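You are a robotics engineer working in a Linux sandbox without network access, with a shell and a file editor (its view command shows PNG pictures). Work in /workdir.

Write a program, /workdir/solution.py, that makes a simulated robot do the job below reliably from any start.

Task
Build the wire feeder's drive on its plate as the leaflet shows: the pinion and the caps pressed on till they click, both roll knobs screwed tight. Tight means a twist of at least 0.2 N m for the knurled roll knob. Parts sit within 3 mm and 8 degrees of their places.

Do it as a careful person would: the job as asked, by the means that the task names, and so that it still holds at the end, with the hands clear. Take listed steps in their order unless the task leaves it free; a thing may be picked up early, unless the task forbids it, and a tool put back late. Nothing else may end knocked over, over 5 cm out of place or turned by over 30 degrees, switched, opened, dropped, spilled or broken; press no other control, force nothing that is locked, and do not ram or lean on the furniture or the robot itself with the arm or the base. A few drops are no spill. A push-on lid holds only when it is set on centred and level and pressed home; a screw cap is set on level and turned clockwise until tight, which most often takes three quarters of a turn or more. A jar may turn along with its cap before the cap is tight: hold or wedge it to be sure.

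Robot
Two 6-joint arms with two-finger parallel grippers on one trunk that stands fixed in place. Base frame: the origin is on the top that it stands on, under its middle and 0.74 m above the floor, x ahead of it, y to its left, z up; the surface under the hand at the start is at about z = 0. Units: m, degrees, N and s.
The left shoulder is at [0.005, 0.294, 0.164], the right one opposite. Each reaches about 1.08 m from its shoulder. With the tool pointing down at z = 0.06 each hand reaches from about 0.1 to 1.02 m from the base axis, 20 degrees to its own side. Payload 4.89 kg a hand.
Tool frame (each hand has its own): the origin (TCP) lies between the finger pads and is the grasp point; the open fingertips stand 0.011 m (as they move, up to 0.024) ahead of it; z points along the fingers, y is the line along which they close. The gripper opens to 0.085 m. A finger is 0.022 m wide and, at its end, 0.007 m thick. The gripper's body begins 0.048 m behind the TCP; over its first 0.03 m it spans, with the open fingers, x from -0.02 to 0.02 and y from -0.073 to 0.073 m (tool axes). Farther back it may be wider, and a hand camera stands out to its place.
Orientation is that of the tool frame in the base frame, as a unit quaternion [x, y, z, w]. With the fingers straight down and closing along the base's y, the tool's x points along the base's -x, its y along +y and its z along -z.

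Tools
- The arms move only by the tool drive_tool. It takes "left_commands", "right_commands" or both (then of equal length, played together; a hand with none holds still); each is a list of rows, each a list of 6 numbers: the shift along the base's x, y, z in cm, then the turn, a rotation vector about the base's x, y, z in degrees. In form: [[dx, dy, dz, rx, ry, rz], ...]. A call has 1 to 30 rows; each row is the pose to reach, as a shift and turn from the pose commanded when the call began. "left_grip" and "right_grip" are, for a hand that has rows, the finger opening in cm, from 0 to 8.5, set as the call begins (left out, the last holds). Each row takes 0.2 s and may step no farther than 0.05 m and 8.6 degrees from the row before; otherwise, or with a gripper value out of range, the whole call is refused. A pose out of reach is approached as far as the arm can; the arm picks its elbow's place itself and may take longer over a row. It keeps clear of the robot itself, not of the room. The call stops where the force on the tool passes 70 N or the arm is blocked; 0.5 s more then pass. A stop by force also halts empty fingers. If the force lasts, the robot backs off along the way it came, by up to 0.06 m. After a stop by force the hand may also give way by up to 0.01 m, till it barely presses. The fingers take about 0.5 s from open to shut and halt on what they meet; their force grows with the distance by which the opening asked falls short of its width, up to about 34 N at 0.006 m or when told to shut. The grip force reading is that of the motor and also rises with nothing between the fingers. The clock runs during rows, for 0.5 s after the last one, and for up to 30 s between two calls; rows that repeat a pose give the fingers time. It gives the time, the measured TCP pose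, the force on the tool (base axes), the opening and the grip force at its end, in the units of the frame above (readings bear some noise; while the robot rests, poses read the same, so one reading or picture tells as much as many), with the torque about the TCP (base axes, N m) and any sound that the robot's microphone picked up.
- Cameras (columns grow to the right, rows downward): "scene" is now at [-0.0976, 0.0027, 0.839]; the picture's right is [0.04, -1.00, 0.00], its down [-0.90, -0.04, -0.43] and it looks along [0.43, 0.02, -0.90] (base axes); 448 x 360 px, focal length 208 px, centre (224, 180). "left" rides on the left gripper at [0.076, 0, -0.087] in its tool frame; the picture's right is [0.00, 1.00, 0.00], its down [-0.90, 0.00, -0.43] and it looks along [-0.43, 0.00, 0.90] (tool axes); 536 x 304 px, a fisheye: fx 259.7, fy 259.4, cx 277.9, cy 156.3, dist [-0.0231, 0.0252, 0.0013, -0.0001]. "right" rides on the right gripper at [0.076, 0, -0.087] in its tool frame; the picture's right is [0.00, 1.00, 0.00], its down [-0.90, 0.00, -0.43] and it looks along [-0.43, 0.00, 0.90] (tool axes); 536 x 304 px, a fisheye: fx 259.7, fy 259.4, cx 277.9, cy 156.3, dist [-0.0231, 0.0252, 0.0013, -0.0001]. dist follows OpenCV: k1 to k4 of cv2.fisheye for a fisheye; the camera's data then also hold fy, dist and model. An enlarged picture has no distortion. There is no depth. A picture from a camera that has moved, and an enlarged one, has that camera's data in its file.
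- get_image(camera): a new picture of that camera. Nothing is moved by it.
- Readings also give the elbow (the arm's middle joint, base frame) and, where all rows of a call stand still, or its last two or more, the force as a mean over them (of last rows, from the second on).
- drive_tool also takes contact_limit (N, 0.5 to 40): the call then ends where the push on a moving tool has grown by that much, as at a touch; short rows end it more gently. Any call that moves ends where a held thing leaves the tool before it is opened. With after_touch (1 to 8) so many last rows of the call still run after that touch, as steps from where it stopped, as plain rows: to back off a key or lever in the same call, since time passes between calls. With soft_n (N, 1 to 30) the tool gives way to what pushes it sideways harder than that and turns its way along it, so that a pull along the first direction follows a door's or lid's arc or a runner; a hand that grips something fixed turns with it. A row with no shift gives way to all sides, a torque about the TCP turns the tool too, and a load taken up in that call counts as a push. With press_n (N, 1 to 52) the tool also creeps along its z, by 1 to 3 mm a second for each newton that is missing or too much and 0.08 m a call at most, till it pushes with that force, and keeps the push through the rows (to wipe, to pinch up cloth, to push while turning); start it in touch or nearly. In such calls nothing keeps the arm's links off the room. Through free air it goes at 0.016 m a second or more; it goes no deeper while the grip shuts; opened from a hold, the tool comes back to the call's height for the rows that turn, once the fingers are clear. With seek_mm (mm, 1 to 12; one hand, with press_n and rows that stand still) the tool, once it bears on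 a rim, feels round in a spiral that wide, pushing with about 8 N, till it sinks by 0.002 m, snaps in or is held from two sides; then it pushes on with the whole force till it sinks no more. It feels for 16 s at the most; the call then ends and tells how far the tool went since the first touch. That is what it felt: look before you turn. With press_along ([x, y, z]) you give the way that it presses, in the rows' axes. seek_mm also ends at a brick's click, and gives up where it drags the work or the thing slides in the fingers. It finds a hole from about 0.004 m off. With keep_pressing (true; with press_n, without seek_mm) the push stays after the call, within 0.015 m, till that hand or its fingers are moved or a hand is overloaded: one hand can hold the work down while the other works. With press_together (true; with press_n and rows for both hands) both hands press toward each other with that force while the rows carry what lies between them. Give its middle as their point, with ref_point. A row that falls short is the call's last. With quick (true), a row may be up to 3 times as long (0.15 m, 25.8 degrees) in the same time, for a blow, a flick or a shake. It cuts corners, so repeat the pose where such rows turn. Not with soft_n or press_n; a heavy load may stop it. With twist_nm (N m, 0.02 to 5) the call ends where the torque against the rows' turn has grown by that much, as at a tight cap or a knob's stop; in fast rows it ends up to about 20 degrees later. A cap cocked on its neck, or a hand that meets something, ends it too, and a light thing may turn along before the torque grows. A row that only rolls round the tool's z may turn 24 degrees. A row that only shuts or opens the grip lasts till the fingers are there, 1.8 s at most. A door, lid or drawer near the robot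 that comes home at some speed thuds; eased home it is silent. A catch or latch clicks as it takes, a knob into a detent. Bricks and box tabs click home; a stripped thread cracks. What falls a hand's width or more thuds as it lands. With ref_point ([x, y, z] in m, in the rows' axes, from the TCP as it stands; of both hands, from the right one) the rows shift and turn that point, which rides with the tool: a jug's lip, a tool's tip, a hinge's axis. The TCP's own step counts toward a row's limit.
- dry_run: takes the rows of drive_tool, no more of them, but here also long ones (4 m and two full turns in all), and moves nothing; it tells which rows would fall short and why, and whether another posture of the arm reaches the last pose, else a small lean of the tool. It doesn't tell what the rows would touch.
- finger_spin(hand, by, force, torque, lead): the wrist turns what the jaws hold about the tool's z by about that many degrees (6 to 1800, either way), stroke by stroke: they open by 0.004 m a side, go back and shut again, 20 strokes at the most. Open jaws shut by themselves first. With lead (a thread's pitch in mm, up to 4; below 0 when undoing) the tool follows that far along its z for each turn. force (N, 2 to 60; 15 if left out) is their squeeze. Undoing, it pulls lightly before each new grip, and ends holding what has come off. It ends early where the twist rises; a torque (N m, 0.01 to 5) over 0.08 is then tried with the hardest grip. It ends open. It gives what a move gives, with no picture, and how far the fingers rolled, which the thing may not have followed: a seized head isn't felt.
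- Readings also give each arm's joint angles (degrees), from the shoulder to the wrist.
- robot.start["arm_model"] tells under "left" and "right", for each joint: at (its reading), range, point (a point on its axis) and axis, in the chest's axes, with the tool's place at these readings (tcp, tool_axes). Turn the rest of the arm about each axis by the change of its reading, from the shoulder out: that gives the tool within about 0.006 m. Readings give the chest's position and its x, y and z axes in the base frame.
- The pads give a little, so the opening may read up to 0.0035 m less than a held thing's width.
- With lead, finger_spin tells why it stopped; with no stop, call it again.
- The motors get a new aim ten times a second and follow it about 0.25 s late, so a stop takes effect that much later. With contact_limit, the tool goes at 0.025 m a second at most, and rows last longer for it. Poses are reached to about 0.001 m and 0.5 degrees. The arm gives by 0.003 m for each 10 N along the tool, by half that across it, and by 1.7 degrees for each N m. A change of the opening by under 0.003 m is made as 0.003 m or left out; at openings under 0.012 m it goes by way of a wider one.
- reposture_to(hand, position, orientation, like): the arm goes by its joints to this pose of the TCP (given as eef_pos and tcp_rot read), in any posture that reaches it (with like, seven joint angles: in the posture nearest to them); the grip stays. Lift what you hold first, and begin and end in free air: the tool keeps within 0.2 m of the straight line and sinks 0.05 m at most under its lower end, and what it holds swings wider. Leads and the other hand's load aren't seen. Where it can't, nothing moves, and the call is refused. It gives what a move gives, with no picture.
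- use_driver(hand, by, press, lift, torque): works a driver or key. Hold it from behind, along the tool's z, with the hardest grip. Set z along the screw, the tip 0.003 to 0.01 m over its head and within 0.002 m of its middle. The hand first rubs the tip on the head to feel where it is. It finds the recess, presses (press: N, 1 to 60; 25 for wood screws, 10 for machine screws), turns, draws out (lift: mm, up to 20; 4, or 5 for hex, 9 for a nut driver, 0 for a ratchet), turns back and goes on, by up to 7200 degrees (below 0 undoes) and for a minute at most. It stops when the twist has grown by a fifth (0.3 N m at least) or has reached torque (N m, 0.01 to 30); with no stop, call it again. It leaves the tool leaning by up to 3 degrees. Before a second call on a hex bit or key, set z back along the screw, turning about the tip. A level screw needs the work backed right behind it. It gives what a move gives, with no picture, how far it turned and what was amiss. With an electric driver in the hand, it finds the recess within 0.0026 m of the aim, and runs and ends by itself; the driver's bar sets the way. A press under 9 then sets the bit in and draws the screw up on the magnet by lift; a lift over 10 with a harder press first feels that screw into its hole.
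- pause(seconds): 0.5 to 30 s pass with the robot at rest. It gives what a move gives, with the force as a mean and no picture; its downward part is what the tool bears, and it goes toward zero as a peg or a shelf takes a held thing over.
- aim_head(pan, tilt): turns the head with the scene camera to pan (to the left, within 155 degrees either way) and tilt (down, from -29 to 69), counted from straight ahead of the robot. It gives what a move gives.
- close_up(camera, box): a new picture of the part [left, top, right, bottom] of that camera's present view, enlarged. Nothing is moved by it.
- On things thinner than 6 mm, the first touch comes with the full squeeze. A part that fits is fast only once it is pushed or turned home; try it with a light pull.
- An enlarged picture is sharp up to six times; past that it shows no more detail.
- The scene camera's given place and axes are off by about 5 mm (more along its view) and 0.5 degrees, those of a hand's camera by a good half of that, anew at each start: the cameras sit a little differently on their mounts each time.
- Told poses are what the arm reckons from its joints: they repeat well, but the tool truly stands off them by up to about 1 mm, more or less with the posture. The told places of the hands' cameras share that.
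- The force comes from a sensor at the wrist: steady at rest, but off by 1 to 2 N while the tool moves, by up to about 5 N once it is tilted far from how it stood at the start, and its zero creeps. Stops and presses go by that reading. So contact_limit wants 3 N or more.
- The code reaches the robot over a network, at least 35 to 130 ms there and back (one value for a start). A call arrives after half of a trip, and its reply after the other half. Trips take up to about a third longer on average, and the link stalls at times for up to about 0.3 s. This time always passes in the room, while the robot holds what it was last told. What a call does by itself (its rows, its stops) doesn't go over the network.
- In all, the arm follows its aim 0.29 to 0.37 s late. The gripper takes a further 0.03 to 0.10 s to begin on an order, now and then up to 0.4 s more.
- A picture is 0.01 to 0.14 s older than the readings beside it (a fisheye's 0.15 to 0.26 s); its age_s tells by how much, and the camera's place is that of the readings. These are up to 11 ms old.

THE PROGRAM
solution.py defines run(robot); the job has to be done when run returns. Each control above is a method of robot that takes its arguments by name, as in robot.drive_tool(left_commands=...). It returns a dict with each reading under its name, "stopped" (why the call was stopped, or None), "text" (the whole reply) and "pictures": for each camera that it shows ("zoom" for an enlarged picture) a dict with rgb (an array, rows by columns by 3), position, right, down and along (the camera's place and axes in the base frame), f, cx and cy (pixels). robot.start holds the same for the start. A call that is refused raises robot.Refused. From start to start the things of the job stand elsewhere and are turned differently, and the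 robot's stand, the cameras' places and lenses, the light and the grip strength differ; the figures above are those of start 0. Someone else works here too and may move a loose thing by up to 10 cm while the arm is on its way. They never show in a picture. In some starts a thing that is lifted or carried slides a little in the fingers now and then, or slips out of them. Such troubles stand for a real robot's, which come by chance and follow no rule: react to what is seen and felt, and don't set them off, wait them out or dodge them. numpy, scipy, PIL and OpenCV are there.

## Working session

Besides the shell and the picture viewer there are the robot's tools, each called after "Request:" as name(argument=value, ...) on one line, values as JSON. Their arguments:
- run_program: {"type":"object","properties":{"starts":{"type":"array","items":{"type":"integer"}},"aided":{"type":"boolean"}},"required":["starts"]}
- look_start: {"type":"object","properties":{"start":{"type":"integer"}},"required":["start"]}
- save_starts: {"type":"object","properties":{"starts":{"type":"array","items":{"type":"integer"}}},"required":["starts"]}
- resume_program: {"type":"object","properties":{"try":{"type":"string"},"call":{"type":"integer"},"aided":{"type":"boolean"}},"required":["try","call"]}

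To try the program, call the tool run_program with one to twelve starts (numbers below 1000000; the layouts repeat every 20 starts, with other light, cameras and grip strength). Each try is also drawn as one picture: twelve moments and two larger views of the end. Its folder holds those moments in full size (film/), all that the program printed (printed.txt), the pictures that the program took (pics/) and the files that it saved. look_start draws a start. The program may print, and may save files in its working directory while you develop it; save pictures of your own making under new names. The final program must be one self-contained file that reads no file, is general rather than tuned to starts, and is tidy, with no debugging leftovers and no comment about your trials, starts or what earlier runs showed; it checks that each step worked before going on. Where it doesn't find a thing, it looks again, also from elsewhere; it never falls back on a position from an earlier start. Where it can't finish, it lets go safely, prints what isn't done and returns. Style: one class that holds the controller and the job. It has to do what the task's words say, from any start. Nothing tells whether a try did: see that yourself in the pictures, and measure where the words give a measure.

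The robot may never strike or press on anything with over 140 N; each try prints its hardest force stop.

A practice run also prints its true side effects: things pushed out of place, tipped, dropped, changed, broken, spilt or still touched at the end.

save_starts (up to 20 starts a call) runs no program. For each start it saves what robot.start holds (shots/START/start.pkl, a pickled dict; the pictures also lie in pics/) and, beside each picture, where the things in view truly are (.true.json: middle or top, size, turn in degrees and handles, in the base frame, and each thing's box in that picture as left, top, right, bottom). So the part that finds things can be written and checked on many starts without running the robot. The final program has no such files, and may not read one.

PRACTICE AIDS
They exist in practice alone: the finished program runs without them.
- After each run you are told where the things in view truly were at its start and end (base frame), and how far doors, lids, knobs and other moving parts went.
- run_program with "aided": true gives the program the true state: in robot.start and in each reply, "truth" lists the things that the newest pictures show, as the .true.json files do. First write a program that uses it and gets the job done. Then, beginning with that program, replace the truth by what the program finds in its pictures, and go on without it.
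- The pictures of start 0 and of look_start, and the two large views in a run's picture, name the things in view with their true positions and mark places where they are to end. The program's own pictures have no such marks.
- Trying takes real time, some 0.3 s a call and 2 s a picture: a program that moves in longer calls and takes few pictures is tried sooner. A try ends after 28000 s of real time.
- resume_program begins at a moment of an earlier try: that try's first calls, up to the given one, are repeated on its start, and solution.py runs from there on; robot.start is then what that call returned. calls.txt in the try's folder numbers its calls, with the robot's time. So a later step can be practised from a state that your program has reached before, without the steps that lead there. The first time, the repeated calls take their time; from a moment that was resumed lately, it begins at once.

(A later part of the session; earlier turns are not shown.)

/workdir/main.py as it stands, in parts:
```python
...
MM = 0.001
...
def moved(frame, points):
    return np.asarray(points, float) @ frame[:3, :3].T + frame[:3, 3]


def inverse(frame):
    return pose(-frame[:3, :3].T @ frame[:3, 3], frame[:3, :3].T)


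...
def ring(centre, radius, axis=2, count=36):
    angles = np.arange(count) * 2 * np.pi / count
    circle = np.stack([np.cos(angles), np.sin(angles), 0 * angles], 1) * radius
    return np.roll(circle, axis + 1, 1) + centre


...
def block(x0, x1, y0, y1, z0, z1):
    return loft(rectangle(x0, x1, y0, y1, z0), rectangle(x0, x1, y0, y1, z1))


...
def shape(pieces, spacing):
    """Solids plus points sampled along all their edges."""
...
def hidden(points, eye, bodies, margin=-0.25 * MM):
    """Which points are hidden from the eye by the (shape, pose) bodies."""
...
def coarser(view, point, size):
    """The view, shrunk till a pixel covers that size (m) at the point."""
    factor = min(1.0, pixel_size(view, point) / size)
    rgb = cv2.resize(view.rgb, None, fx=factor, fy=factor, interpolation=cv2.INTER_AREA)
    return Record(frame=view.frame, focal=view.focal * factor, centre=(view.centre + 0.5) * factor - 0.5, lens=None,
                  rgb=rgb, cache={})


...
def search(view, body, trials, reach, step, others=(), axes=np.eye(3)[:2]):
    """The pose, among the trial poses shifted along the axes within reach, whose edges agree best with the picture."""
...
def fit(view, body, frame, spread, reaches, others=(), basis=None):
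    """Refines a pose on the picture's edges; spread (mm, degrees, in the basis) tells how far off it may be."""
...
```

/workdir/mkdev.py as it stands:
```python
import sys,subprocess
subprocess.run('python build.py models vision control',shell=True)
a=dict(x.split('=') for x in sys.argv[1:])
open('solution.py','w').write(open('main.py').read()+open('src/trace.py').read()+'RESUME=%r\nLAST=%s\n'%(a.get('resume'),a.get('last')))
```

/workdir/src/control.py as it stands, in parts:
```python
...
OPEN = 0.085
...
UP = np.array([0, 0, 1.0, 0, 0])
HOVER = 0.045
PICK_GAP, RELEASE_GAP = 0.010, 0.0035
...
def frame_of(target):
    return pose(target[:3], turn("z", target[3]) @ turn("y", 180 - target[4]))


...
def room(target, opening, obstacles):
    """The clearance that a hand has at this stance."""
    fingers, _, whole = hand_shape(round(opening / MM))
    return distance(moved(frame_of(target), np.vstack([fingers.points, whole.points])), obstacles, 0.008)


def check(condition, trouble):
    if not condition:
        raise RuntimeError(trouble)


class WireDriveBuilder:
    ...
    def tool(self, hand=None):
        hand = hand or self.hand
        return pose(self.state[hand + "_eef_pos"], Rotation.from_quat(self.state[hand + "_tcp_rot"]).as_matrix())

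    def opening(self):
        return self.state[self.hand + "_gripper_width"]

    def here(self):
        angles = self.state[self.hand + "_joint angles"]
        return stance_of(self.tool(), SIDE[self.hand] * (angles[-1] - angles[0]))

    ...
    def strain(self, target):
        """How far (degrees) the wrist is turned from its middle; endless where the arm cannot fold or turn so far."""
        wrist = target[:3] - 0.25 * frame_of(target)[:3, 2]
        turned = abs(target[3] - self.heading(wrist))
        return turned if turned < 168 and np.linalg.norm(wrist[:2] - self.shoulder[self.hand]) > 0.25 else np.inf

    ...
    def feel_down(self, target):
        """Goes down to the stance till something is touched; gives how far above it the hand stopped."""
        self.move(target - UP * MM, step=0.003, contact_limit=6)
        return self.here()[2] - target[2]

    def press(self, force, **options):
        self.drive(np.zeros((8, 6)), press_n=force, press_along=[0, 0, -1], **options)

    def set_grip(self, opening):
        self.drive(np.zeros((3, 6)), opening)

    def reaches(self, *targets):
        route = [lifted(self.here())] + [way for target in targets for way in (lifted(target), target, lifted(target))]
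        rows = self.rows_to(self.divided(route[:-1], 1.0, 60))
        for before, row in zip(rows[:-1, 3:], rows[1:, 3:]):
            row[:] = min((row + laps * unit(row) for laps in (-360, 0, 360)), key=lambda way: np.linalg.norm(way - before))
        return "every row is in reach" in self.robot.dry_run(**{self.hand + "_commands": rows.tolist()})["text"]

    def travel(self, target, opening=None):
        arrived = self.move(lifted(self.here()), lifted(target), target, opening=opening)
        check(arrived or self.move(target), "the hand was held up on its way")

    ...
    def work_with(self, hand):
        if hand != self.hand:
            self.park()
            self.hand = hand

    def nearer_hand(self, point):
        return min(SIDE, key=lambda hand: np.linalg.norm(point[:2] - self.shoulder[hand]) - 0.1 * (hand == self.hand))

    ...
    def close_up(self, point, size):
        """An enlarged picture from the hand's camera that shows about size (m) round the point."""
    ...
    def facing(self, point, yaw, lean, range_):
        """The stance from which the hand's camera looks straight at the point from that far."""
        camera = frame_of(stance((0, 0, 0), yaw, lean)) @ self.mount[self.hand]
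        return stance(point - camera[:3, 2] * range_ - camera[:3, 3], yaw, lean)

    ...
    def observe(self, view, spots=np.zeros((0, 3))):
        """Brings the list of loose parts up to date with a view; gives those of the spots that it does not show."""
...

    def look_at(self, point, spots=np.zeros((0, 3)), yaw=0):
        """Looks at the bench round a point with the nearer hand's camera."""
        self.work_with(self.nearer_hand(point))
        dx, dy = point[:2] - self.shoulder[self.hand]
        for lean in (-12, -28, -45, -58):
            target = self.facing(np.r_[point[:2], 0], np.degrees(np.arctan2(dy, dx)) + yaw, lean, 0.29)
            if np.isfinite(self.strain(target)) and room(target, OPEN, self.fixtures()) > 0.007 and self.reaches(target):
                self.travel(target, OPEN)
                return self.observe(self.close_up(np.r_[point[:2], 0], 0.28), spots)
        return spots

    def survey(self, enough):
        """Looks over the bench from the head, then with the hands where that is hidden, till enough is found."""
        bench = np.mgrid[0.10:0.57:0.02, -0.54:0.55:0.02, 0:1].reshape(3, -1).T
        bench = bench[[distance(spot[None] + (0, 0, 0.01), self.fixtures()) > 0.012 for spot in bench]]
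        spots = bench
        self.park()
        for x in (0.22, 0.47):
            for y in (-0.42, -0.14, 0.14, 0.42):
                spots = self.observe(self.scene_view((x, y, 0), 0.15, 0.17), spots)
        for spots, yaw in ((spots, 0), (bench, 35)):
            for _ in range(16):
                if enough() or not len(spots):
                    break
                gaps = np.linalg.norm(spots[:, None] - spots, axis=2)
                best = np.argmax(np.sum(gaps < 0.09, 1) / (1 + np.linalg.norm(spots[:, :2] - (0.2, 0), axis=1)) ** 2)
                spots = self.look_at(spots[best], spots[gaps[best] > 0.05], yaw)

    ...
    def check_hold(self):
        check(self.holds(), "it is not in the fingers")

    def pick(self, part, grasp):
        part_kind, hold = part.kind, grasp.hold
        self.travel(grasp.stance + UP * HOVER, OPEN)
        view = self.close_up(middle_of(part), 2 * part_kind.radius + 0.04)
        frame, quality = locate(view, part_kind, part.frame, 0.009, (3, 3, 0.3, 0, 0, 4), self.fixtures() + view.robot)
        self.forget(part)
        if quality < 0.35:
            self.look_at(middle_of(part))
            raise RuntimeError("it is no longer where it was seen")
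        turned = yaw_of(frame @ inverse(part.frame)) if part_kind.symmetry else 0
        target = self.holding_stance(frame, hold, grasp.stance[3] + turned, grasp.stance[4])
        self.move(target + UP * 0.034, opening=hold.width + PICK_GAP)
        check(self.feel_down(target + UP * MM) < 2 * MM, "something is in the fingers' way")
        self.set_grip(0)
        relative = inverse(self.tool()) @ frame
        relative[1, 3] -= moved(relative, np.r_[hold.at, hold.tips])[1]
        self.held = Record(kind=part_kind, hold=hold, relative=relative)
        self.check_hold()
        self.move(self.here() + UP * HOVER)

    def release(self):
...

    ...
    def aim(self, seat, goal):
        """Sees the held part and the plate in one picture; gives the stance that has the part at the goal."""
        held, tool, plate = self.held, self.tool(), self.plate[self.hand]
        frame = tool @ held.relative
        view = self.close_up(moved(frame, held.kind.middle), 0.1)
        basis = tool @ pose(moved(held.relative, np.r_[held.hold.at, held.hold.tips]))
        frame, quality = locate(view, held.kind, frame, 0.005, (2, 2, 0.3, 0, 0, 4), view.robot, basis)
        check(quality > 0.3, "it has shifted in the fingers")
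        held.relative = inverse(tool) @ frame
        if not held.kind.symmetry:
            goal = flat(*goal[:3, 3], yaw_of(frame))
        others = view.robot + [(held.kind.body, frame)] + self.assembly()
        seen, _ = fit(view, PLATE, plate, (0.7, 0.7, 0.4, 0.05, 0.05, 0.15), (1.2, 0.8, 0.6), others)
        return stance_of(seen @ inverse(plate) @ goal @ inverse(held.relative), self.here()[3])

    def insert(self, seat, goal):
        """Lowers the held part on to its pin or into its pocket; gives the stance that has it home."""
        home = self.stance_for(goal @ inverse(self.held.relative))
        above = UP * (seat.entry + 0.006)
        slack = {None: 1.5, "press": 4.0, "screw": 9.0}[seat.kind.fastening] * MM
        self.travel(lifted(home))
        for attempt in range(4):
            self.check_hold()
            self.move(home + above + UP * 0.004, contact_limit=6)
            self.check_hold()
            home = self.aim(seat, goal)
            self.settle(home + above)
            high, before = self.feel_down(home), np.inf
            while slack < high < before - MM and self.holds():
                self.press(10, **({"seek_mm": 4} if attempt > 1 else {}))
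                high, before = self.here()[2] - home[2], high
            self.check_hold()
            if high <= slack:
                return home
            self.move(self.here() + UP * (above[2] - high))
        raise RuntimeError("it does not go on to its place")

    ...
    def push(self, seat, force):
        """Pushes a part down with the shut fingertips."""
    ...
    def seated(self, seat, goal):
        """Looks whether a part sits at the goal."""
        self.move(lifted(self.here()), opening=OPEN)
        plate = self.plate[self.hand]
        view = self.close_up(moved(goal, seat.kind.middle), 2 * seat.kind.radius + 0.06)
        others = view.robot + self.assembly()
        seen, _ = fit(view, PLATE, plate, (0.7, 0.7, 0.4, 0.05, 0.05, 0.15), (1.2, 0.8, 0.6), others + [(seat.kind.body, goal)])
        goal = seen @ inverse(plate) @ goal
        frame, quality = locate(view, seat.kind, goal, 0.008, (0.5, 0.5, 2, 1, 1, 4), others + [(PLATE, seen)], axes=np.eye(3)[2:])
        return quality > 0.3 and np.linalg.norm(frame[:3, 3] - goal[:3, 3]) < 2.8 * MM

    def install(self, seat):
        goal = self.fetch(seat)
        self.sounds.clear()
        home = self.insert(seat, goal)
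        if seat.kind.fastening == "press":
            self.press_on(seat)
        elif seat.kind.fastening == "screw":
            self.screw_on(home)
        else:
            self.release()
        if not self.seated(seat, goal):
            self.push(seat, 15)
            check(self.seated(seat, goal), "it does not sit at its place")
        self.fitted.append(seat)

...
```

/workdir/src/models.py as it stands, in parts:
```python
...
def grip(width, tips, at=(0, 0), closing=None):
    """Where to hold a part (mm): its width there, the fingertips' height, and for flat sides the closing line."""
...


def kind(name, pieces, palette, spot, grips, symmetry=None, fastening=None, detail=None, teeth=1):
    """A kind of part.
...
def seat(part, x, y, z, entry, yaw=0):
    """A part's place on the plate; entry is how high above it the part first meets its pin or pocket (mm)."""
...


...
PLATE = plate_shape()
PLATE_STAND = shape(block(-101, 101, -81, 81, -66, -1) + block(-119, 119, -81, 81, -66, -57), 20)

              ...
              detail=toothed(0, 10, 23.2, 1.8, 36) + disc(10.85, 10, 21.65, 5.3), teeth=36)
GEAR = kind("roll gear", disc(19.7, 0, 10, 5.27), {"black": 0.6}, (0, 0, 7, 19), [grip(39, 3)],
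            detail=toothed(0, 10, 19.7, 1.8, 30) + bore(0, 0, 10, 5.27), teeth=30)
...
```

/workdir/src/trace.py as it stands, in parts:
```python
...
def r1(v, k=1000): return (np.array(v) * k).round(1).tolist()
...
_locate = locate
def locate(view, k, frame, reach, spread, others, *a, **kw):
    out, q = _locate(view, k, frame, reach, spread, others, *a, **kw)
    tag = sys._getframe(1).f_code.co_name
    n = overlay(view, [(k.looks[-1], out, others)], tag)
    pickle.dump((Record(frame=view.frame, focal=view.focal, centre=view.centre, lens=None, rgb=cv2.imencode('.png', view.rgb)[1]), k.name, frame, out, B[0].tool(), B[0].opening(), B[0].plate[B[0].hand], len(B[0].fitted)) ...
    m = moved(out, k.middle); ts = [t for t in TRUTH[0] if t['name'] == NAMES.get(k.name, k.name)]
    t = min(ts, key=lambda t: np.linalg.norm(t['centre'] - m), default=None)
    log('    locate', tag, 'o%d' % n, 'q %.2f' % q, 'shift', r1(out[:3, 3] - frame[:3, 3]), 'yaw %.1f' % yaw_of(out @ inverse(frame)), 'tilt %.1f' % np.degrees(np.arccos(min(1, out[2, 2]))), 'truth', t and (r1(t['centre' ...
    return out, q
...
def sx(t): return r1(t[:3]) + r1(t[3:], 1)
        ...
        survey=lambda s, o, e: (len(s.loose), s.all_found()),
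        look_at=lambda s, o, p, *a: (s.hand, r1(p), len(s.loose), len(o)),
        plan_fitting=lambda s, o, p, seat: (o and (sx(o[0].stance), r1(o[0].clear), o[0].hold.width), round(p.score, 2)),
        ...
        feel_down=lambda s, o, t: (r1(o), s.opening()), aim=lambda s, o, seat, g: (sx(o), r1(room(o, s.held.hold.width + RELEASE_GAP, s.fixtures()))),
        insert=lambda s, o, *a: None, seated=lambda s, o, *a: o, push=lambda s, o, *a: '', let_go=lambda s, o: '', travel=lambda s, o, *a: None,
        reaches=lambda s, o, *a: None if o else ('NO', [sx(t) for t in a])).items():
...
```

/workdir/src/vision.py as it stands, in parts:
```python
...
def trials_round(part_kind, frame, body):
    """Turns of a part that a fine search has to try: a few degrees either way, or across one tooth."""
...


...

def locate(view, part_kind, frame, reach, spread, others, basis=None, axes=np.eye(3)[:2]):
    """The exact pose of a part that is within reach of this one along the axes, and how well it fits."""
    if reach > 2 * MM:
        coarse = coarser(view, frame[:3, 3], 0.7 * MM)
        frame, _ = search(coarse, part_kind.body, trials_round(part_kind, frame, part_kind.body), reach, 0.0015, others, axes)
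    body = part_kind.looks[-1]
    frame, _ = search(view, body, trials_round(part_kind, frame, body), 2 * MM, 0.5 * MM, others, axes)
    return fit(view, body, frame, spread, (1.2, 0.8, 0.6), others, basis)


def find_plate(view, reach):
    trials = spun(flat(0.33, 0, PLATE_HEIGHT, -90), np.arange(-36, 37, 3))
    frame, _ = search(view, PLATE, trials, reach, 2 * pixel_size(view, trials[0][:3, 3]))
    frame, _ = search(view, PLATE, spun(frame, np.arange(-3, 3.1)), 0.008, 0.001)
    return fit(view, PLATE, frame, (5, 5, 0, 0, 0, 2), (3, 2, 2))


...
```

View /workdir/tmp/a.png

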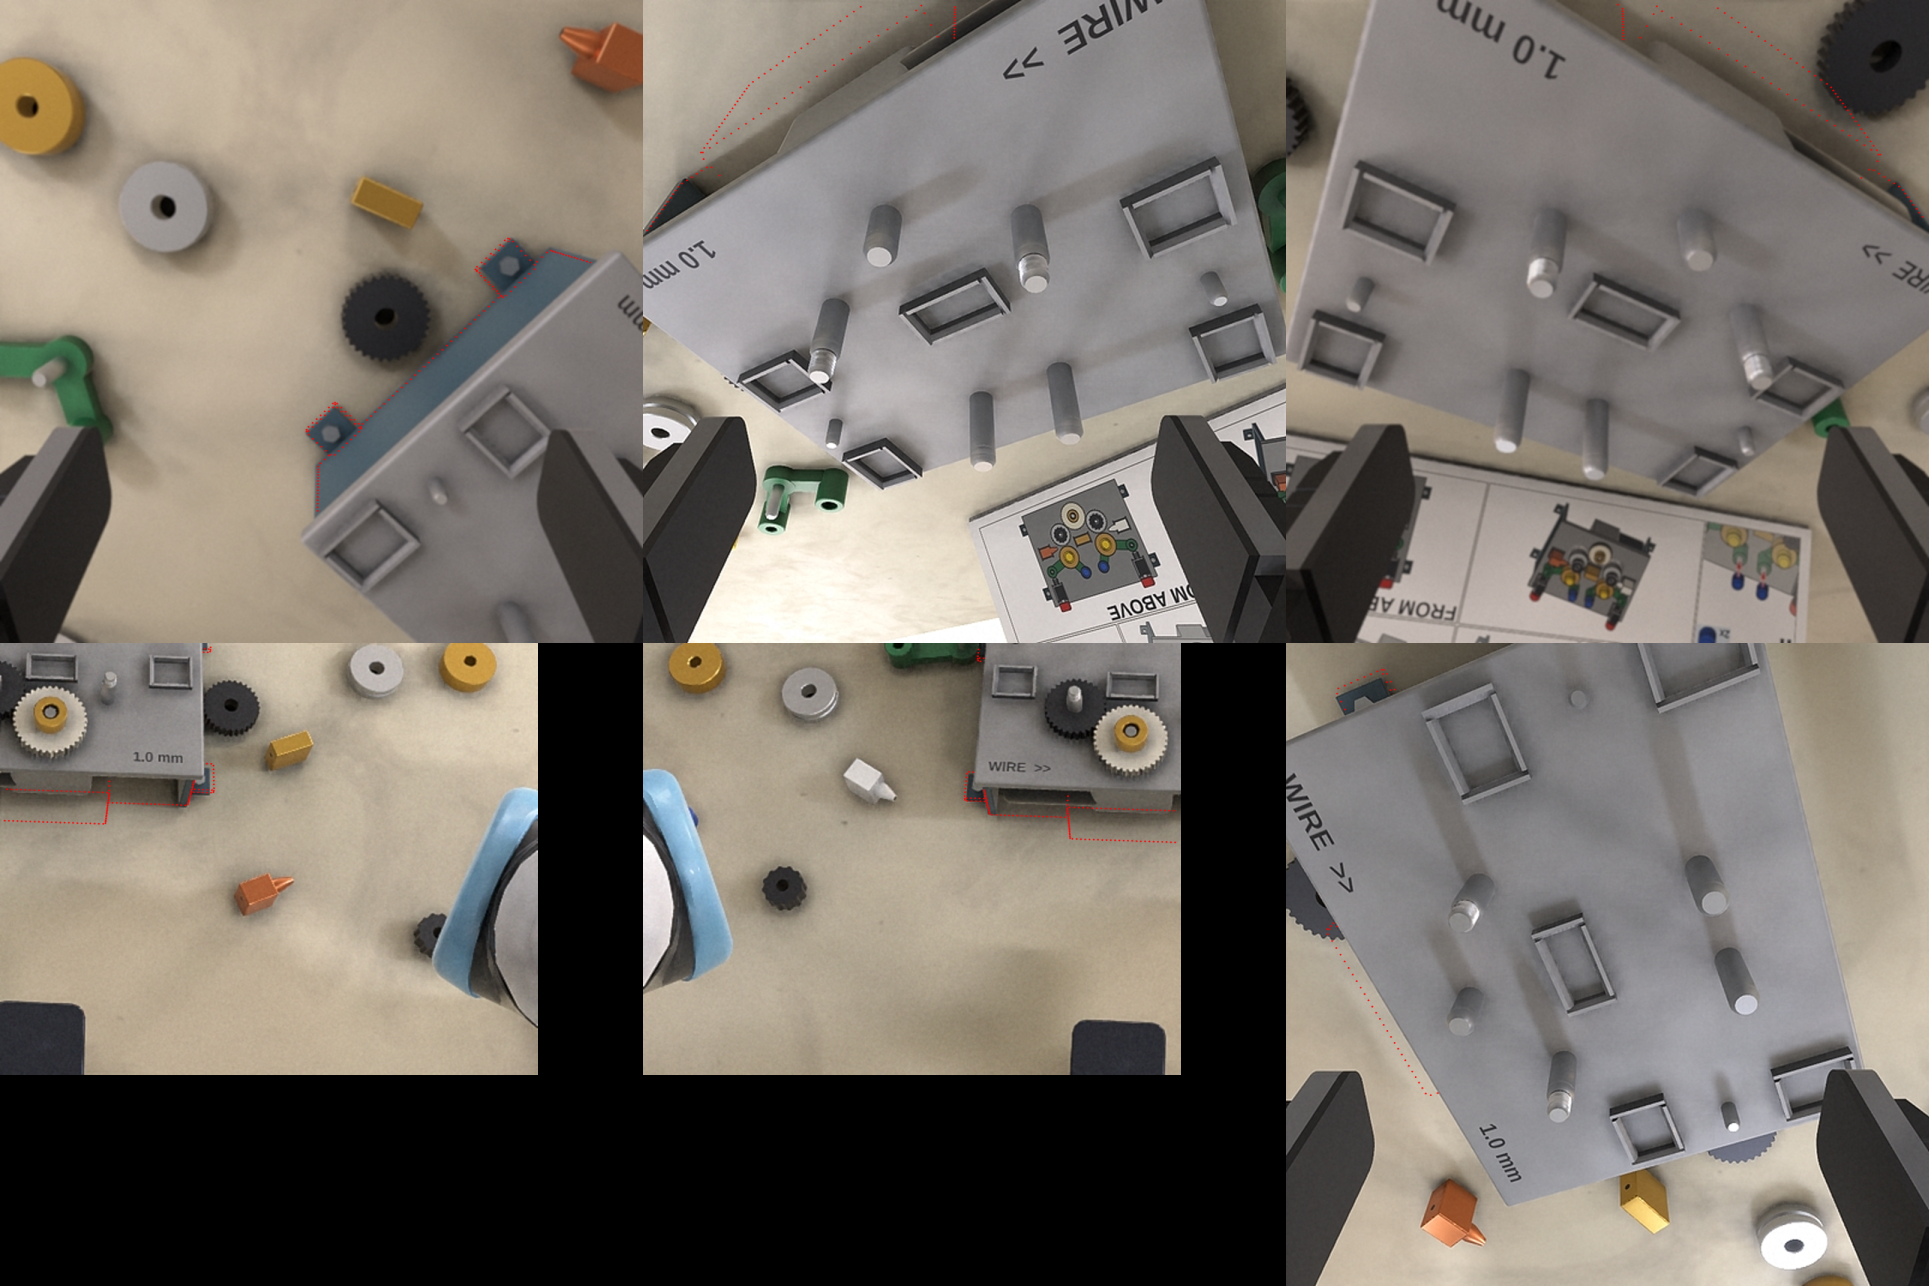

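```bash
cd /workdir && python - <<'E'
s=open('src/models.py').read()
s=s.replace("PLATE_STAND = shape(block(-101, 101, -81, 81, -66, -1) + block(-119, 119, -81, 81, -66, -57), 20)",
"""PLATE_STAND = shape(block(-97, 97, -77, 77, -66, -10) + block(-115, 115, 46, 66, -66, -59)
                    + block(-115, 115, -66, -46, -66, -59), 20)""")
s=s.replace("[grip(39, 3)]","[grip(39, 2.5)]")
open('src/models.py','w').write(s)

s=open('src/vision.py').read()
a=s.index('def locate('); b=s.index('def find_plate(')
s=s[:a]+'''def locate(view, part_kind, frame, reach, spread, others, basis=None, axes=np.eye(3)[:2]):
    """The exact pose of a part that is within reach of this one along the axes, and how well it fits."""
    starts, body = [frame], part_kind.looks[-1]
    if reach > 2 * MM:
        trials = trials_round(part_kind, frame, part_kind.body)
        starts.append(search(coarser(view, frame[:3, 3], 0.7 * MM), part_kind.body, trials, reach, 1.5 * MM, others, axes)[0])
    starts = [search(view, body, trials_round(part_kind, start, body), 2 * MM, 0.5 * MM, others, axes)[0] for start in starts]
    return max((fit(view, body, start, spread, (1.2, 0.8, 0.6), others, basis) for start in starts), key=lambda result: result[1])


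'''+s[b:]
open('src/vision.py','w').write(s)

s=open('src/control.py').read()
a=s.index('    def look_at('); b=s.index('    def survey(')
s=s[:a]+'''    def look_at(self, point, spots=np.zeros((0, 3)), aside=0):
        """Looks at the bench round a point with the nearer hand's camera, from where the least of it is hidden."""
        self.work_with(self.nearer_hand(point))
        point, fixtures, targets = np.r_[point[:2], 0], self.fixtures(), []
        patch = point + np.vstack([ring((0, 0, 2), radius, count=12) for radius in (20, 40)]) * MM
        outward = np.degrees(np.arctan2(*(point[:2] - self.shoulder[self.hand])[::-1]))
        for yaw in range(-160, 161, 40):
            for lean in (0, -12, -28, -45, -58):
                target = self.facing(point, outward + aside + yaw, lean, 0.29)
                if np.isfinite(self.strain(target)):
                    unseen = hidden(patch, (frame_of(target) @ self.mount[self.hand])[:3, 3], fixtures).mean()
                    targets.append((unseen + abs(yaw) / 2000 + abs(lean + 12) / 1000, target))
        for _, target in sorted(targets, key=lambda entry: entry[0])[:15]:
            if room(target, OPEN, fixtures) > 0.007 and self.reaches(target):
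                self.travel(target, OPEN)
                return self.observe(self.close_up(point, 0.28), spots)
        return spots

'''+s[b:]
s=s.replace("for spots, yaw in ((spots, 0), (bench, 35)):","for spots, aside in ((spots, 0), (bench, 60)):").replace("spots[gaps[best] > 0.05], yaw)","spots[gaps[best] > 0.05], aside)")

s=s.replace('''        relative = inverse(self.tool()) @ frame
        relative[1, 3] -= moved(relative, np.r_[hold.at, hold.tips])[1]
        self.held = Record(kind=part_kind, hold=hold, relative=relative)
        self.check_hold()
''','''        self.held = Record(kind=part_kind, hold=hold, relative=inverse(self.tool()) @ frame)
        self.check_hold()
        view = self.close_up(moved(frame, part_kind.middle), 0.1)
        frame, quality = locate(view, part_kind, frame, 0.005, (2, 2, 0.1, 0, 0, 4), view.robot)
        if quality > 0.35:
            self.held.relative = inverse(self.tool()) @ frame
''')
s=s.replace('''        frame, quality = locate(view, held.kind, frame, 0.005, (2, 2, 0.3, 0, 0, 4), view.robot, basis)
        check(quality > 0.3, "it has shifted in the fingers")
''','''        frame, quality = locate(view, held.kind, frame, 0.009, (0.1, 0.2, 3, 0.3, 1, 1), view.robot, basis, tool[:3, 2:3].T)
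        check(quality > 0.35, "it has shifted in the fingers")
''')
s=s.replace('''        slack = {None: 1.5, "press": 4.0, "screw": 9.0}[seat.kind.fastening] * MM''','''        slack = {None: 2.0, "press": 4.0, "screw": 9.5}[seat.kind.fastening] * MM''')
s=s.replace("for attempt in range(4):\n            self.check_hold()","for feeling in ({}, {}, {\"seek_mm\": 4}):\n            self.check_hold()")
s=s.replace('''                self.press(10, **({"seek_mm": 4} if attempt > 1 else {}))
                high, before = self.here()[2] - home[2], high
''','''                self.press(10, **feeling)
                high, before, feeling = self.here()[2] - home[2], high, {}
''')
s=s.replace('''locate(view, seat.kind, goal, 0.008, (0.5, 0.5, 2, 1, 1, 4), others + [(PLATE, seen)], axes=np.eye(3)[2:])
        return quality > 0.3 and''','''locate(view, seat.kind, goal, 0, (0.5, 0.5, 2, 1, 1, 4), others + [(PLATE, seen)], axes=np.eye(3)[2:])
        return quality > 0.45 and''')
s=s.replace('''        if not self.seated(seat, goal):
            self.push(seat, 15)
            check(self.seated(seat, goal), "it does not sit at its place")
''','''        if not self.seated(seat, goal):
            self.feel_seated(hold, home)
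''').replace('''        self.sounds.clear()
        home =''','''        hold = self.held.hold
        self.sounds.clear()
        home =''')
s=s.replace('''    def install(self, seat):''','''    def feel_seated(self, hold, home):
        """Takes hold of a part at its seat once more and bears down on it."""
        self.travel(home + UP * HOVER, hold.width + RELEASE_GAP)
        self.feel_down(home + UP * MM)
        self.set_grip(0)
        there = abs(self.opening() - hold.width) < 0.002
        if there:
            self.press(15)
        there = there and self.here()[2] - home[2] < 0.003
        self.release()
        check(there, "it does not sit at its place")

    def install(self, seat):''')
open('src/control.py','w').write(s)
s=open('src/trace.py').read()
s=s.replace("seated=lambda s, o, *a: o,","seated=lambda s, o, *a: o, feel_seated=lambda s, o, *a: 'ok',")
s=s.replace("look_at=lambda s, o, p, *a: (s.hand, r1(p), len(s.loose), len(o))","look_at=lambda s, o, p, *a: (s.hand, r1(p), sx(s.here()), len(s.loose), len(o))")
open('src/trace.py','w').write(s)
E
python mkdev.py; python -c "import main"
```

```text
(no output)
```

Request:
run_program(starts=[0,2,3,7], aided=true)

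```text
start 0: the program ran to its end; ended at 2175 s after 1511 calls; force stops 2, the hardest at 94 N; side effects: none; picture: runs/017_start0/film.png
truly, at the start (base frame, m): centre wire guide middle [0.281, -0.168, 0.014], turned -69.0 degrees; inlet wire guide middle [0.253, 0.177, 0.013], turned -120.0 degrees; outlet wire guide middle [0.177, -0.149, 0.013], turned -67.0 degrees; roll gear middle [0.207, 0.044, 0.005], turned -103.0 degrees; grooved feed roll middle [0.325, 0.233, 0.007], turned -78.0 degrees; plain pressure roll middle [0.345, 0.319, 0.007], turned -105.0 degrees; left pressure arm middle [0.379, 0.144, 0.017], turned -64.0 degrees; spring tensioner middle [0.331, 0.443, 0.012], turned -95.0 degrees; roll gear middle [0.341, -0.147, 0.005], turned -117.0 degrees; grooved feed roll middle [0.35, -0.235, 0.007], turned -75.0 degrees; plain pressure roll middle [0.358, -0.303, 0.007], turned -104.0 degrees; right pressure arm middle [0.457, -0.227, 0.017], turned -65.0 degrees; spring tensioner middle [0.464, -0.421, 0.012], turned -98.0 degrees; motor pinion middle [0.182, 0.129, 0.011], turned -85.0 degrees; knurled roll knob middle [0.177, 0.229, 0.009], turned -103.0 degrees; axle cap middle [0.438, 0.329, 0.007], turned -67.0 degrees
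truly, at the end (base frame, m): centre wire guide middle [0.281, -0.168, 0.014], turned -69.0 degrees; inlet wire guide middle [0.253, 0.177, 0.013], turned -120.0 degrees; outlet wire guide middle [0.173, -0.155, 0.013], turned -55.0 degrees; roll gear middle [0.29, 0.038, 0.071], turned 162.0 degrees; grooved feed roll middle [0.325, 0.233, 0.007], turned -78.0 degrees; plain pressure roll middle [0.345, 0.319, 0.007], turned -105.0 degrees; left pressure arm middle [0.379, 0.144, 0.017], turned -64.0 degrees; spring tensioner middle [0.331, 0.443, 0.012], turned -95.0 degrees; roll gear middle [0.178, -0.132, 0.02], turned 102.0 degrees; grooved feed roll middle [0.35, -0.235, 0.007], turned -75.0 degrees; plain pressure roll middle [0.358, -0.303, 0.007], turned -104.0 degrees; right pressure arm middle [0.457, -0.227, 0.017], turned -65.0 degrees; spring tensioner middle [0.464, -0.421, 0.012], turned -98.0 degrees; motor pinion middle [0.268, 0.0, 0.077], turned -98.0 degrees; knurled roll knob middle [0.177, 0.229, 0.009], turned -103.0 degrees; axle cap middle [0.438, 0.329, 0.007], turned -67.0 degrees
right roll gear: it is not in the fingers
right roll gear: the hand was held up on its way
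right roll gear: it is no longer where it was seen
right roll gear: it is no longer where it was seen
right roll gear: it could not be taken in a grip that suits its place
right roll gear: it could not be taken in a grip that suits its place
right roll gear: it could not be taken in a grip that suits its place
right roll gear: it could not be taken in a grip that suits its place
Stopped: the right roll gear could not be fitted
Not done: right roll gear, outlet guide, centre guide, inlet guide, left pressure arm, right pressure arm, left spring tensioner, right spring tensioner, left feed roll, right feed roll, left pressure roll, right pressure roll, left roll knob, right roll knob, left axle cap, right axle cap, left pivot cap, right pivot cap

start 2: the program ran to its end; ended at 1422 s after 769 calls; force stops 0; side effects: none; picture: runs/017_start2/film.png
truly, at the start (base frame, m): centre wire guide middle [0.243, -0.256, 0.014], turned -71.0 degrees; inlet wire guide middle [0.342, 0.037, 0.013], turned -101.0 degrees; outlet wire guide middle [0.214, -0.39, 0.013], turned -80.0 degrees; roll gear middle [0.427, 0.021, 0.005], turned -106.0 degrees; grooved feed roll middle [0.353, 0.144, 0.007], turned -119.0 degrees; plain pressure roll middle [0.346, 0.216, 0.007], turned -104.0 degrees; left pressure arm middle [0.447, 0.128, 0.017], turned -102.0 degrees; spring tensioner middle [0.484, 0.268, 0.012], turned -59.0 degrees; roll gear middle [0.337, -0.263, 0.005], turned -99.0 degrees; grooved feed roll middle [0.349, -0.327, 0.007], turned -96.0 degrees; plain pressure roll middle [0.331, -0.407, 0.007], turned -56.0 degrees; right pressure arm middle [0.427, -0.315, 0.017], turned -112.0 degrees; spring tensioner middle [0.357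, -0.507, 0.012], turned -124.0 degrees; motor pinion middle [0.186, 0.018, 0.011], turned -77.0 degrees; knurled roll knob middle [0.171, 0.117, 0.009], turned -53.0 degrees; axle cap middle [0.452, 0.215, 0.007], turned -106.0 degrees
truly, at the end (base frame, m): centre wire guide middle [0.31, -0.1, 0.08], turned 89.0 degrees; inlet wire guide middle [0.31, -0.028, 0.079], turned -91.0 degrees; outlet wire guide middle [0.31, -0.173, 0.079], turned 90.0 degrees; roll gear middle [0.29, -0.138, 0.071], turned -58.0 degrees; grooved feed roll middle [0.29, -0.138, 0.083], turned 173.0 degrees; plain pressure roll middle [0.33, -0.138, 0.083], turned -92.0 degrees; left pressure arm middle [0.346, -0.05, 0.083], turned -91.0 degrees; spring tensioner middle [0.383, -0.182, 0.078], turned -90.0 degrees; roll gear middle [0.29, -0.062, 0.071], turned -80.0 degrees; grooved feed roll middle [0.29, -0.062, 0.083], turned -80.0 degrees; plain pressure roll middle [0.331, -0.062, 0.083], turned -28.0 degrees; right pressure arm middle [0.345, -0.15, 0.083], turned -90.0 degrees; spring tensioner middle [0.383, -0.018, 0.078], turned -92.0 degrees; motor pinion middle [0.268, -0.1, 0.077], turned -74.0 degrees; knurled roll knob middle [0.29, -0.138, 0.099], turned -91.0 degrees; axle cap middle [0.33, -0.138, 0.098], turned -144.0 degrees
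right roll gear: it is not in the fingers
inlet guide: it is not in the fingers
right spring tensioner: it could not be taken in a grip that suits its place
The wire drive is built.

start 3: the program ran to its end; ended at 772 s after 689 calls; force stops 0; side effects: none; picture: runs/017_start3/film.png
truly, at the start (base frame, m): centre wire guide middle [0.206, -0.108, 0.014], turned -86.0 degrees; inlet wire guide middle [0.144, 0.212, 0.013], turned -91.0 degrees; outlet wire guide middle [0.167, -0.187, 0.013], turned -74.0 degrees; roll gear middle [0.34, 0.122, 0.005], turned -109.0 degrees; grooved feed roll middle [0.338, 0.257, 0.007], turned -108.0 degrees; plain pressure roll middle [0.201, 0.308, 0.007], turned -68.0 degrees; left pressure arm middle [0.428, 0.209, 0.017], turned -89.0 degrees; spring tensioner middle [0.456, 0.404, 0.012], turned -89.0 degrees; roll gear middle [0.323, -0.207, 0.005], turned -66.0 degrees; grooved feed roll middle [0.422, -0.133, 0.007], turned -98.0 degrees; plain pressure roll middle [0.21, -0.349, 0.007], turned -104.0 degrees; right pressure arm middle [0.433, -0.235, 0.017], turned -86.0 degrees; spring tensioner middle [0.376, -0.374, 0.012], turned -114.0 degrees; motor pinion middle [0.199, 0.123, 0.011], turned -110.0 degrees; knurled roll knob middle [0.345, 0.314, 0.009], turned -82.0 degrees; axle cap middle [0.287, 0.351, 0.007], turned -112.0 degrees
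truly, at the end (base frame, m): centre wire guide middle [0.206, -0.108, 0.014], turned -86.0 degrees; inlet wire guide middle [0.144, 0.212, 0.013], turned -91.0 degrees; outlet wire guide middle [0.167, -0.187, 0.013], turned -74.0 degrees; roll gear middle [0.29, 0.038, 0.071], turned -126.0 degrees; grooved feed roll middle [0.338, 0.257, 0.007], turned -108.0 degrees; plain pressure roll middle [0.201, 0.308, 0.007], turned -68.0 degrees; left pressure arm middle [0.428, 0.209, 0.017], turned -89.0 degrees; spring tensioner middle [0.456, 0.404, 0.012], turned -89.0 degrees; roll gear middle [0.323, -0.207, 0.005], turned -66.0 degrees; grooved feed roll middle [0.422, -0.133, 0.007], turned -98.0 degrees; plain pressure roll middle [0.21, -0.349, 0.007], turned -104.0 degrees; right pressure arm middle [0.433, -0.235, 0.017], turned -86.0 degrees; spring tensioner middle [0.376, -0.374, 0.012], turned -114.0 degrees; motor pinion middle [0.268, 0.0, 0.077], turned -117.0 degrees; knurled roll knob middle [0.345, 0.314, 0.009], turned -82.0 degrees; axle cap middle [0.287, 0.351, 0.007], turned -112.0 degrees
right roll gear: it could not be taken in a grip that suits its place
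right roll gear: it could not be taken in a grip that suits its place
right roll gear: it could not be taken in a grip that suits its place
right roll gear: it could not be taken in a grip that suits its place
right roll gear: it could not be taken in a grip that suits its place
right roll gear: it could not be taken in a grip that suits its place
right roll gear: it could not be taken in a grip that suits its place
right roll gear: it could not be taken in a grip that suits its place
Stopped: the right roll gear could not be fitted
Not done: right roll gear, outlet guide, centre guide, inlet guide, left pressure arm, right pressure arm, left spring tensioner, right spring tensioner, left feed roll, right feed roll, left pressure roll, right pressure roll, left roll knob, right roll knob, left axle cap, right axle cap, left pivot cap, right pivot cap

start 7: the program ran to its end; ended at 1049 s after 828 calls; force stops 0; side effects: none; picture: runs/017_start7/film.png
truly, at the start (base frame, m): centre wire guide middle [0.237, -0.164, 0.014], turned -61.0 degrees; inlet wire guide middle [0.18, 0.159, 0.013], turned -83.0 degrees; outlet wire guide middle [0.177, -0.263, 0.013], turned -52.0 degrees; roll gear middle [0.329, 0.138, 0.005], turned -93.0 degrees; grooved feed roll middle [0.345, 0.228, 0.007], turned -91.0 degrees; plain pressure roll middle [0.35, 0.335, 0.007], turned -82.0 degrees; left pressure arm middle [0.411, 0.224, 0.017], turned -88.0 degrees; spring tensioner middle [0.432, 0.377, 0.012], turned -71.0 degrees; roll gear middle [0.309, -0.164, 0.005], turned -82.0 degrees; grooved feed roll middle [0.446, -0.123, 0.007], turned -122.0 degrees; plain pressure roll middle [0.355, -0.315, 0.007], turned -97.0 degrees; right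 pressure arm middle [0.423, -0.221, 0.017], turned -96.0 degrees; spring tensioner middle [0.431, -0.407, 0.012], turned -89.0 degrees; motor pinion middle [0.203, 0.066, 0.011], turned -118.0 degrees; knurled roll knob middle [0.156, 0.325, 0.009], turned -79.0 degrees; axle cap middle [0.293, 0.197, 0.007], turned -67.0 degrees
truly, at the end (base frame, m): centre wire guide middle [0.31, 0.0, 0.08], turned 91.0 degrees; inlet wire guide middle [0.18, 0.159, 0.013], turned -83.0 degrees; outlet wire guide middle [0.31, -0.072, 0.079], turned 90.0 degrees; roll gear middle [0.29, 0.038, 0.071], turned -106.0 degrees; grooved feed roll middle [0.345, 0.228, 0.007], turned -91.0 degrees; plain pressure roll middle [0.35, 0.335, 0.007], turned -82.0 degrees; left pressure arm middle [0.411, 0.224, 0.017], turned -88.0 degrees; spring tensioner middle [0.432, 0.377, 0.012], turned -71.0 degrees; roll gear middle [0.29, -0.038, 0.071], turned -34.0 degrees; grooved feed roll middle [0.446, -0.123, 0.007], turned -122.0 degrees; plain pressure roll middle [0.355, -0.315, 0.007], turned -97.0 degrees; right pressure arm middle [0.423, -0.221, 0.017], turned -96.0 degrees; spring tensioner middle [0.431, -0.407, 0.012], turned -89.0 degrees; motor pinion middle [0.268, 0.0, 0.077], turned -158.0 degrees; knurled roll knob middle [0.156, 0.325, 0.009], turned -79.0 degrees; axle cap middle [0.293, 0.197, 0.007], turned -67.0 degrees
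outlet guide: it does not go on to its place
inlet guide: it could not be taken in a grip that suits its place
inlet guide: it could not be taken in a grip that suits its place
inlet guide: it could not be taken in a grip that suits its place
inlet guide: it could not be taken in a grip that suits its place
inlet guide: it could not be taken in a grip that suits its place
inlet guide: it could not be taken in a grip that suits its place
inlet guide: it could not be taken in a grip that suits its place
inlet guide: it could not be taken in a grip that suits its place
Stopped: the inlet guide could not be fitted
Not done: inlet guide, left pressure arm, right pressure arm, left spring tensioner, right spring tensioner, left feed roll, right feed roll, left pressure roll, right pressure roll, left roll knob, right roll knob, left axle cap, right axle cap, left pivot cap, right pivot cap
```

```bash
cd /workdir; grep -A48 "SEAT 2" runs/017_start0/log.txt | cut -c1-230; echo; grep -A8 "SEAT 2" runs/017_start3/log.txt | cut -c1-200; echo;  grep -A8 "SEAT 5" runs/017_start7/log.txt | cut -c1-200
```

```text
 133.7   162 SEAT 2 right roll gear
 140.7   171   look_at ('right', [339.5, -143.8, 5.0], [332.4, -152.5, 180.9, 44.9, -11.9], 18, 0)
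 140.7   174   plan_fitting (([340.3, -145.5, 25.3, 70.0, 0.0], 4.0, 0.039), np.float64(0.9))
 145.7   177     locate pick o9 q 0.88 shift [0.2, 0.2, -0.0] yaw 2.5 tilt 0.0 truth ([0.5, -1.7, 0.0], 0)
 150.3   181   feel_down (-1.2, 0.0491)
 151.8   183     locate pick o10 q 0.84 shift [-0.8, 0.0, -0.0] yaw -0.5 tilt 0.0 truth ([0.3, -0.7, 0.1], 0)
 153.3   185   pick 0.0387
 157.2   190   call ('drive_tool', None, 'stopped in row 1 (right hand): the held thing left the tool; the commanded pose is now the measured one', None, None, [290.6, -35.9, 144.1], [-0.1, 0.3, 0.7], 0.0)
 157.2   190   !! insert it is not in the fingers
 161.2   193   let_go 
 173.9   213   look_at ('left', [200.0, 340.0, 0.0], [234.2, 321.2, 177.0, -29.8, -28.0], 17, 303)
 180.4   218   look_at ('right', [200.0, -340.0, 0.0], [234.5, -321.8, 177.4, 29.6, -27.9], 17, 199)
 184.7   222   look_at ('right', [460.0, 20.0, 0.0], [453.7, 11.9, 180.8, 47.9, -11.9], 17, 164)
 192.4   228   call ('drive_tool', None, 'stopped in row 13 (left hand): the force on the tool passed its limit at 94 N (the readings are from after the stop); the commanded pose is now the me', None, None, [685.1, 289.3, 205.7], 
 193.6   229   call ('drive_tool', None, 'stopped in row 3 (left hand): the force on the tool passed its limit at 81 N (the readings are from after the stop); the commanded pose is now the mea', None, None, [682.3, 284.3, 203.1], 
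 193.6   229   !! travel the hand was held up on its way
 193.6   229   !! look_at the hand was held up on its way
 193.6   229   !! survey the hand was held up on its way
 194.8   230   let_go 
 207.0   251   look_at ('left', [200.0, 340.0, 0.0], [234.8, 322.3, 177.2, -29.7, -28.3], 17, 302)
 212.9   258   look_at ('right', [200.0, -340.0, 0.0], [235.0, -321.6, 176.8, 29.7, -27.8], 17, 197)
 217.1   263   look_at ('right', [460.0, 20.0, 0.0], [453.7, 11.5, 180.5, 47.5, -12.4], 17, 162)
 225.4   271   look_at ('left', [540.0, 220.0, 0.0], [656.8, 257.9, 132.6, 17.4, -58.2], 15, 123)
 232.5   278   look_at ('right', [260.0, -500.0, 0.0], [250.1, -497.5, 180.8, -21.6, -11.9], 15, 88)
 238.1   284   look_at ('left', [240.0, 500.0, 0.0], [276.1, 517.2, 177.8, 24.1, -28.1], 15, 60)
 242.9   290   look_at ('left', [220.0, 0.0, 0.0], [216.7, 10.8, 180.9, -69.1, -12.0], 15, 49)
 242.9   290   survey (15, False)
 250.8   299   look_at ('right', [177.0, -136.1, 5.0], [173.9, -147.2, 180.7, 67.7, -11.9], 14, 0)
 263.8   320   look_at ('left', [200.0, 340.0, 0.0], [235.1, 320.8, 177.1, -29.6, -28.0], 17, 302)
 269.8   327   look_at ('right', [200.0, -340.0, 0.0], [235.5, -321.8, 176.3, 29.7, -27.7], 17, 197)
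 274.0   332   look_at ('right', [460.0, 20.0, 0.0], [453.7, 11.7, 180.5, 47.8, -12.3], 17, 162)
 282.3   339   look_at ('left', [540.0, 220.0, 0.0], [656.9, 257.2, 133.1, 17.5, -58.1], 15, 123)
 289.4   344   look_at ('right', [260.0, -500.0, 0.0], [249.8, -496.1, 180.5, -22.3, -11.9], 15, 88)
 294.9   350   look_at ('left', [240.0, 500.0, 0.0], [276.0, 517.1, 177.6, 23.9, -28.0], 15, 58)
 299.8   356   look_at ('left', [220.0, 0.0, 0.0], [217.0, 10.6, 180.9, -69.2, -12.1], 15, 47)
 299.8   356   survey (15, False)
 307.9   364   look_at ('right', [177.5, -136.1, 5.0], [174.6, -146.5, 181.3, 67.6, -12.3], 14, 0)
 320.8   388   look_at ('left', [200.0, 340.0, 0.0], [234.6, 321.4, 177.9, -29.4, -28.1], 17, 305)
 326.8   395   look_at ('right', [200.0, -340.0, 0.0], [234.7, -321.2, 176.7, 29.5, -27.8], 17, 200)
 331.0   400   look_at ('right', [460.0, 20.0, 0.0], [453.9, 10.9, 180.5, 47.9, -12.4], 17, 165)
 339.3   408   look_at ('left', [540.0, 220.0, 0.0], [656.7, 257.5, 132.6, 17.5, -58.1], 15, 126)
 344.7   414   look_at ('left', [240.0, 500.0, 0.0], [276.2, 516.7, 177.6, 23.9, -28.1], 15, 95)
 350.5   420   look_at ('right', [260.0, -500.0, 0.0], [249.9, -497.4, 180.7, -21.6, -12.3], 15, 59)
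 354.9   424   look_at ('right', [220.0, 0.0, 0.0], [217.0, -9.7, 180.2, 69.0, -11.9], 15, 48)
 358.4   428   look_at ('right', [520.0, -40.0, 0.0], [513.1, -48.2, 181.2, 39.6, -12.0], 15, 41)
 365.9   436   look_at ('left', [340.0, 120.0, 0.0], [333.2, 128.2, 181.8, -46.8, -12.1], 16, 37)
 373.7   443   look_at ('right', [300.0, -120.0, 0.0], [293.9, -129.4, 180.7, 51.3, -12.0], 16, 34)
 373.7   443   survey (16, False)
 376.4   447   look_at ('right', [177.1, -128.3, 5.0], [174.8, -138.2, 180.7, 68.0, -12.0], 15, 0)

 174.9   211 SEAT 2 right roll gear
 181.8   218   look_at ('right', [323.0, -207.7, 5.0], [314.5, -213.6, 180.9, 38.9, -11.7], 16, 0)
 185.9   233   survey (16, False)
 194.5   239   look_at ('right', [323.2, -207.9, 5.0], [315.5, -214.1, 181.2, 39.1, -12.0], 15, 0)
 198.6   256   survey (16, False)
 207.3   262   look_at ('right', [323.2, -207.9, 5.0], [314.7, -212.8, 180.3, 39.0, -11.7], 15, 0)
 211.4   278   survey (16, False)
 220.0   283   look_at ('right', [323.9, -206.5, 5.0], [315.5, -211.6, 180.2, 39.2, -12.2], 15, 0)
 224.0   301   survey (16, False)

 418.4   505 SEAT 5 inlet guide
 425.8   513   look_at ('left', [181.4, 157.2, 12.9], [177.1, 168.4, 181.0, -65.1, -12.1], 14, 0)
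 429.9   532   survey (15, True)
 439.0   537   look_at ('left', [180.1, 157.7, 12.9], [176.3, 168.4, 181.2, -65.5, -11.7], 14, 0)
 443.1   555   survey (15, True)
 452.3   560   look_at ('left', [180.1, 157.7, 12.9], [176.7, 167.8, 180.8, -65.7, -12.1], 14, 0)
 456.5   577   survey (15, True)
 465.7   582   look_at ('left', [180.1, 157.7, 12.9], [176.8, 168.4, 181.6, -65.2, -11.9], 14, 0)
 469.8   597   survey (15, True)
```

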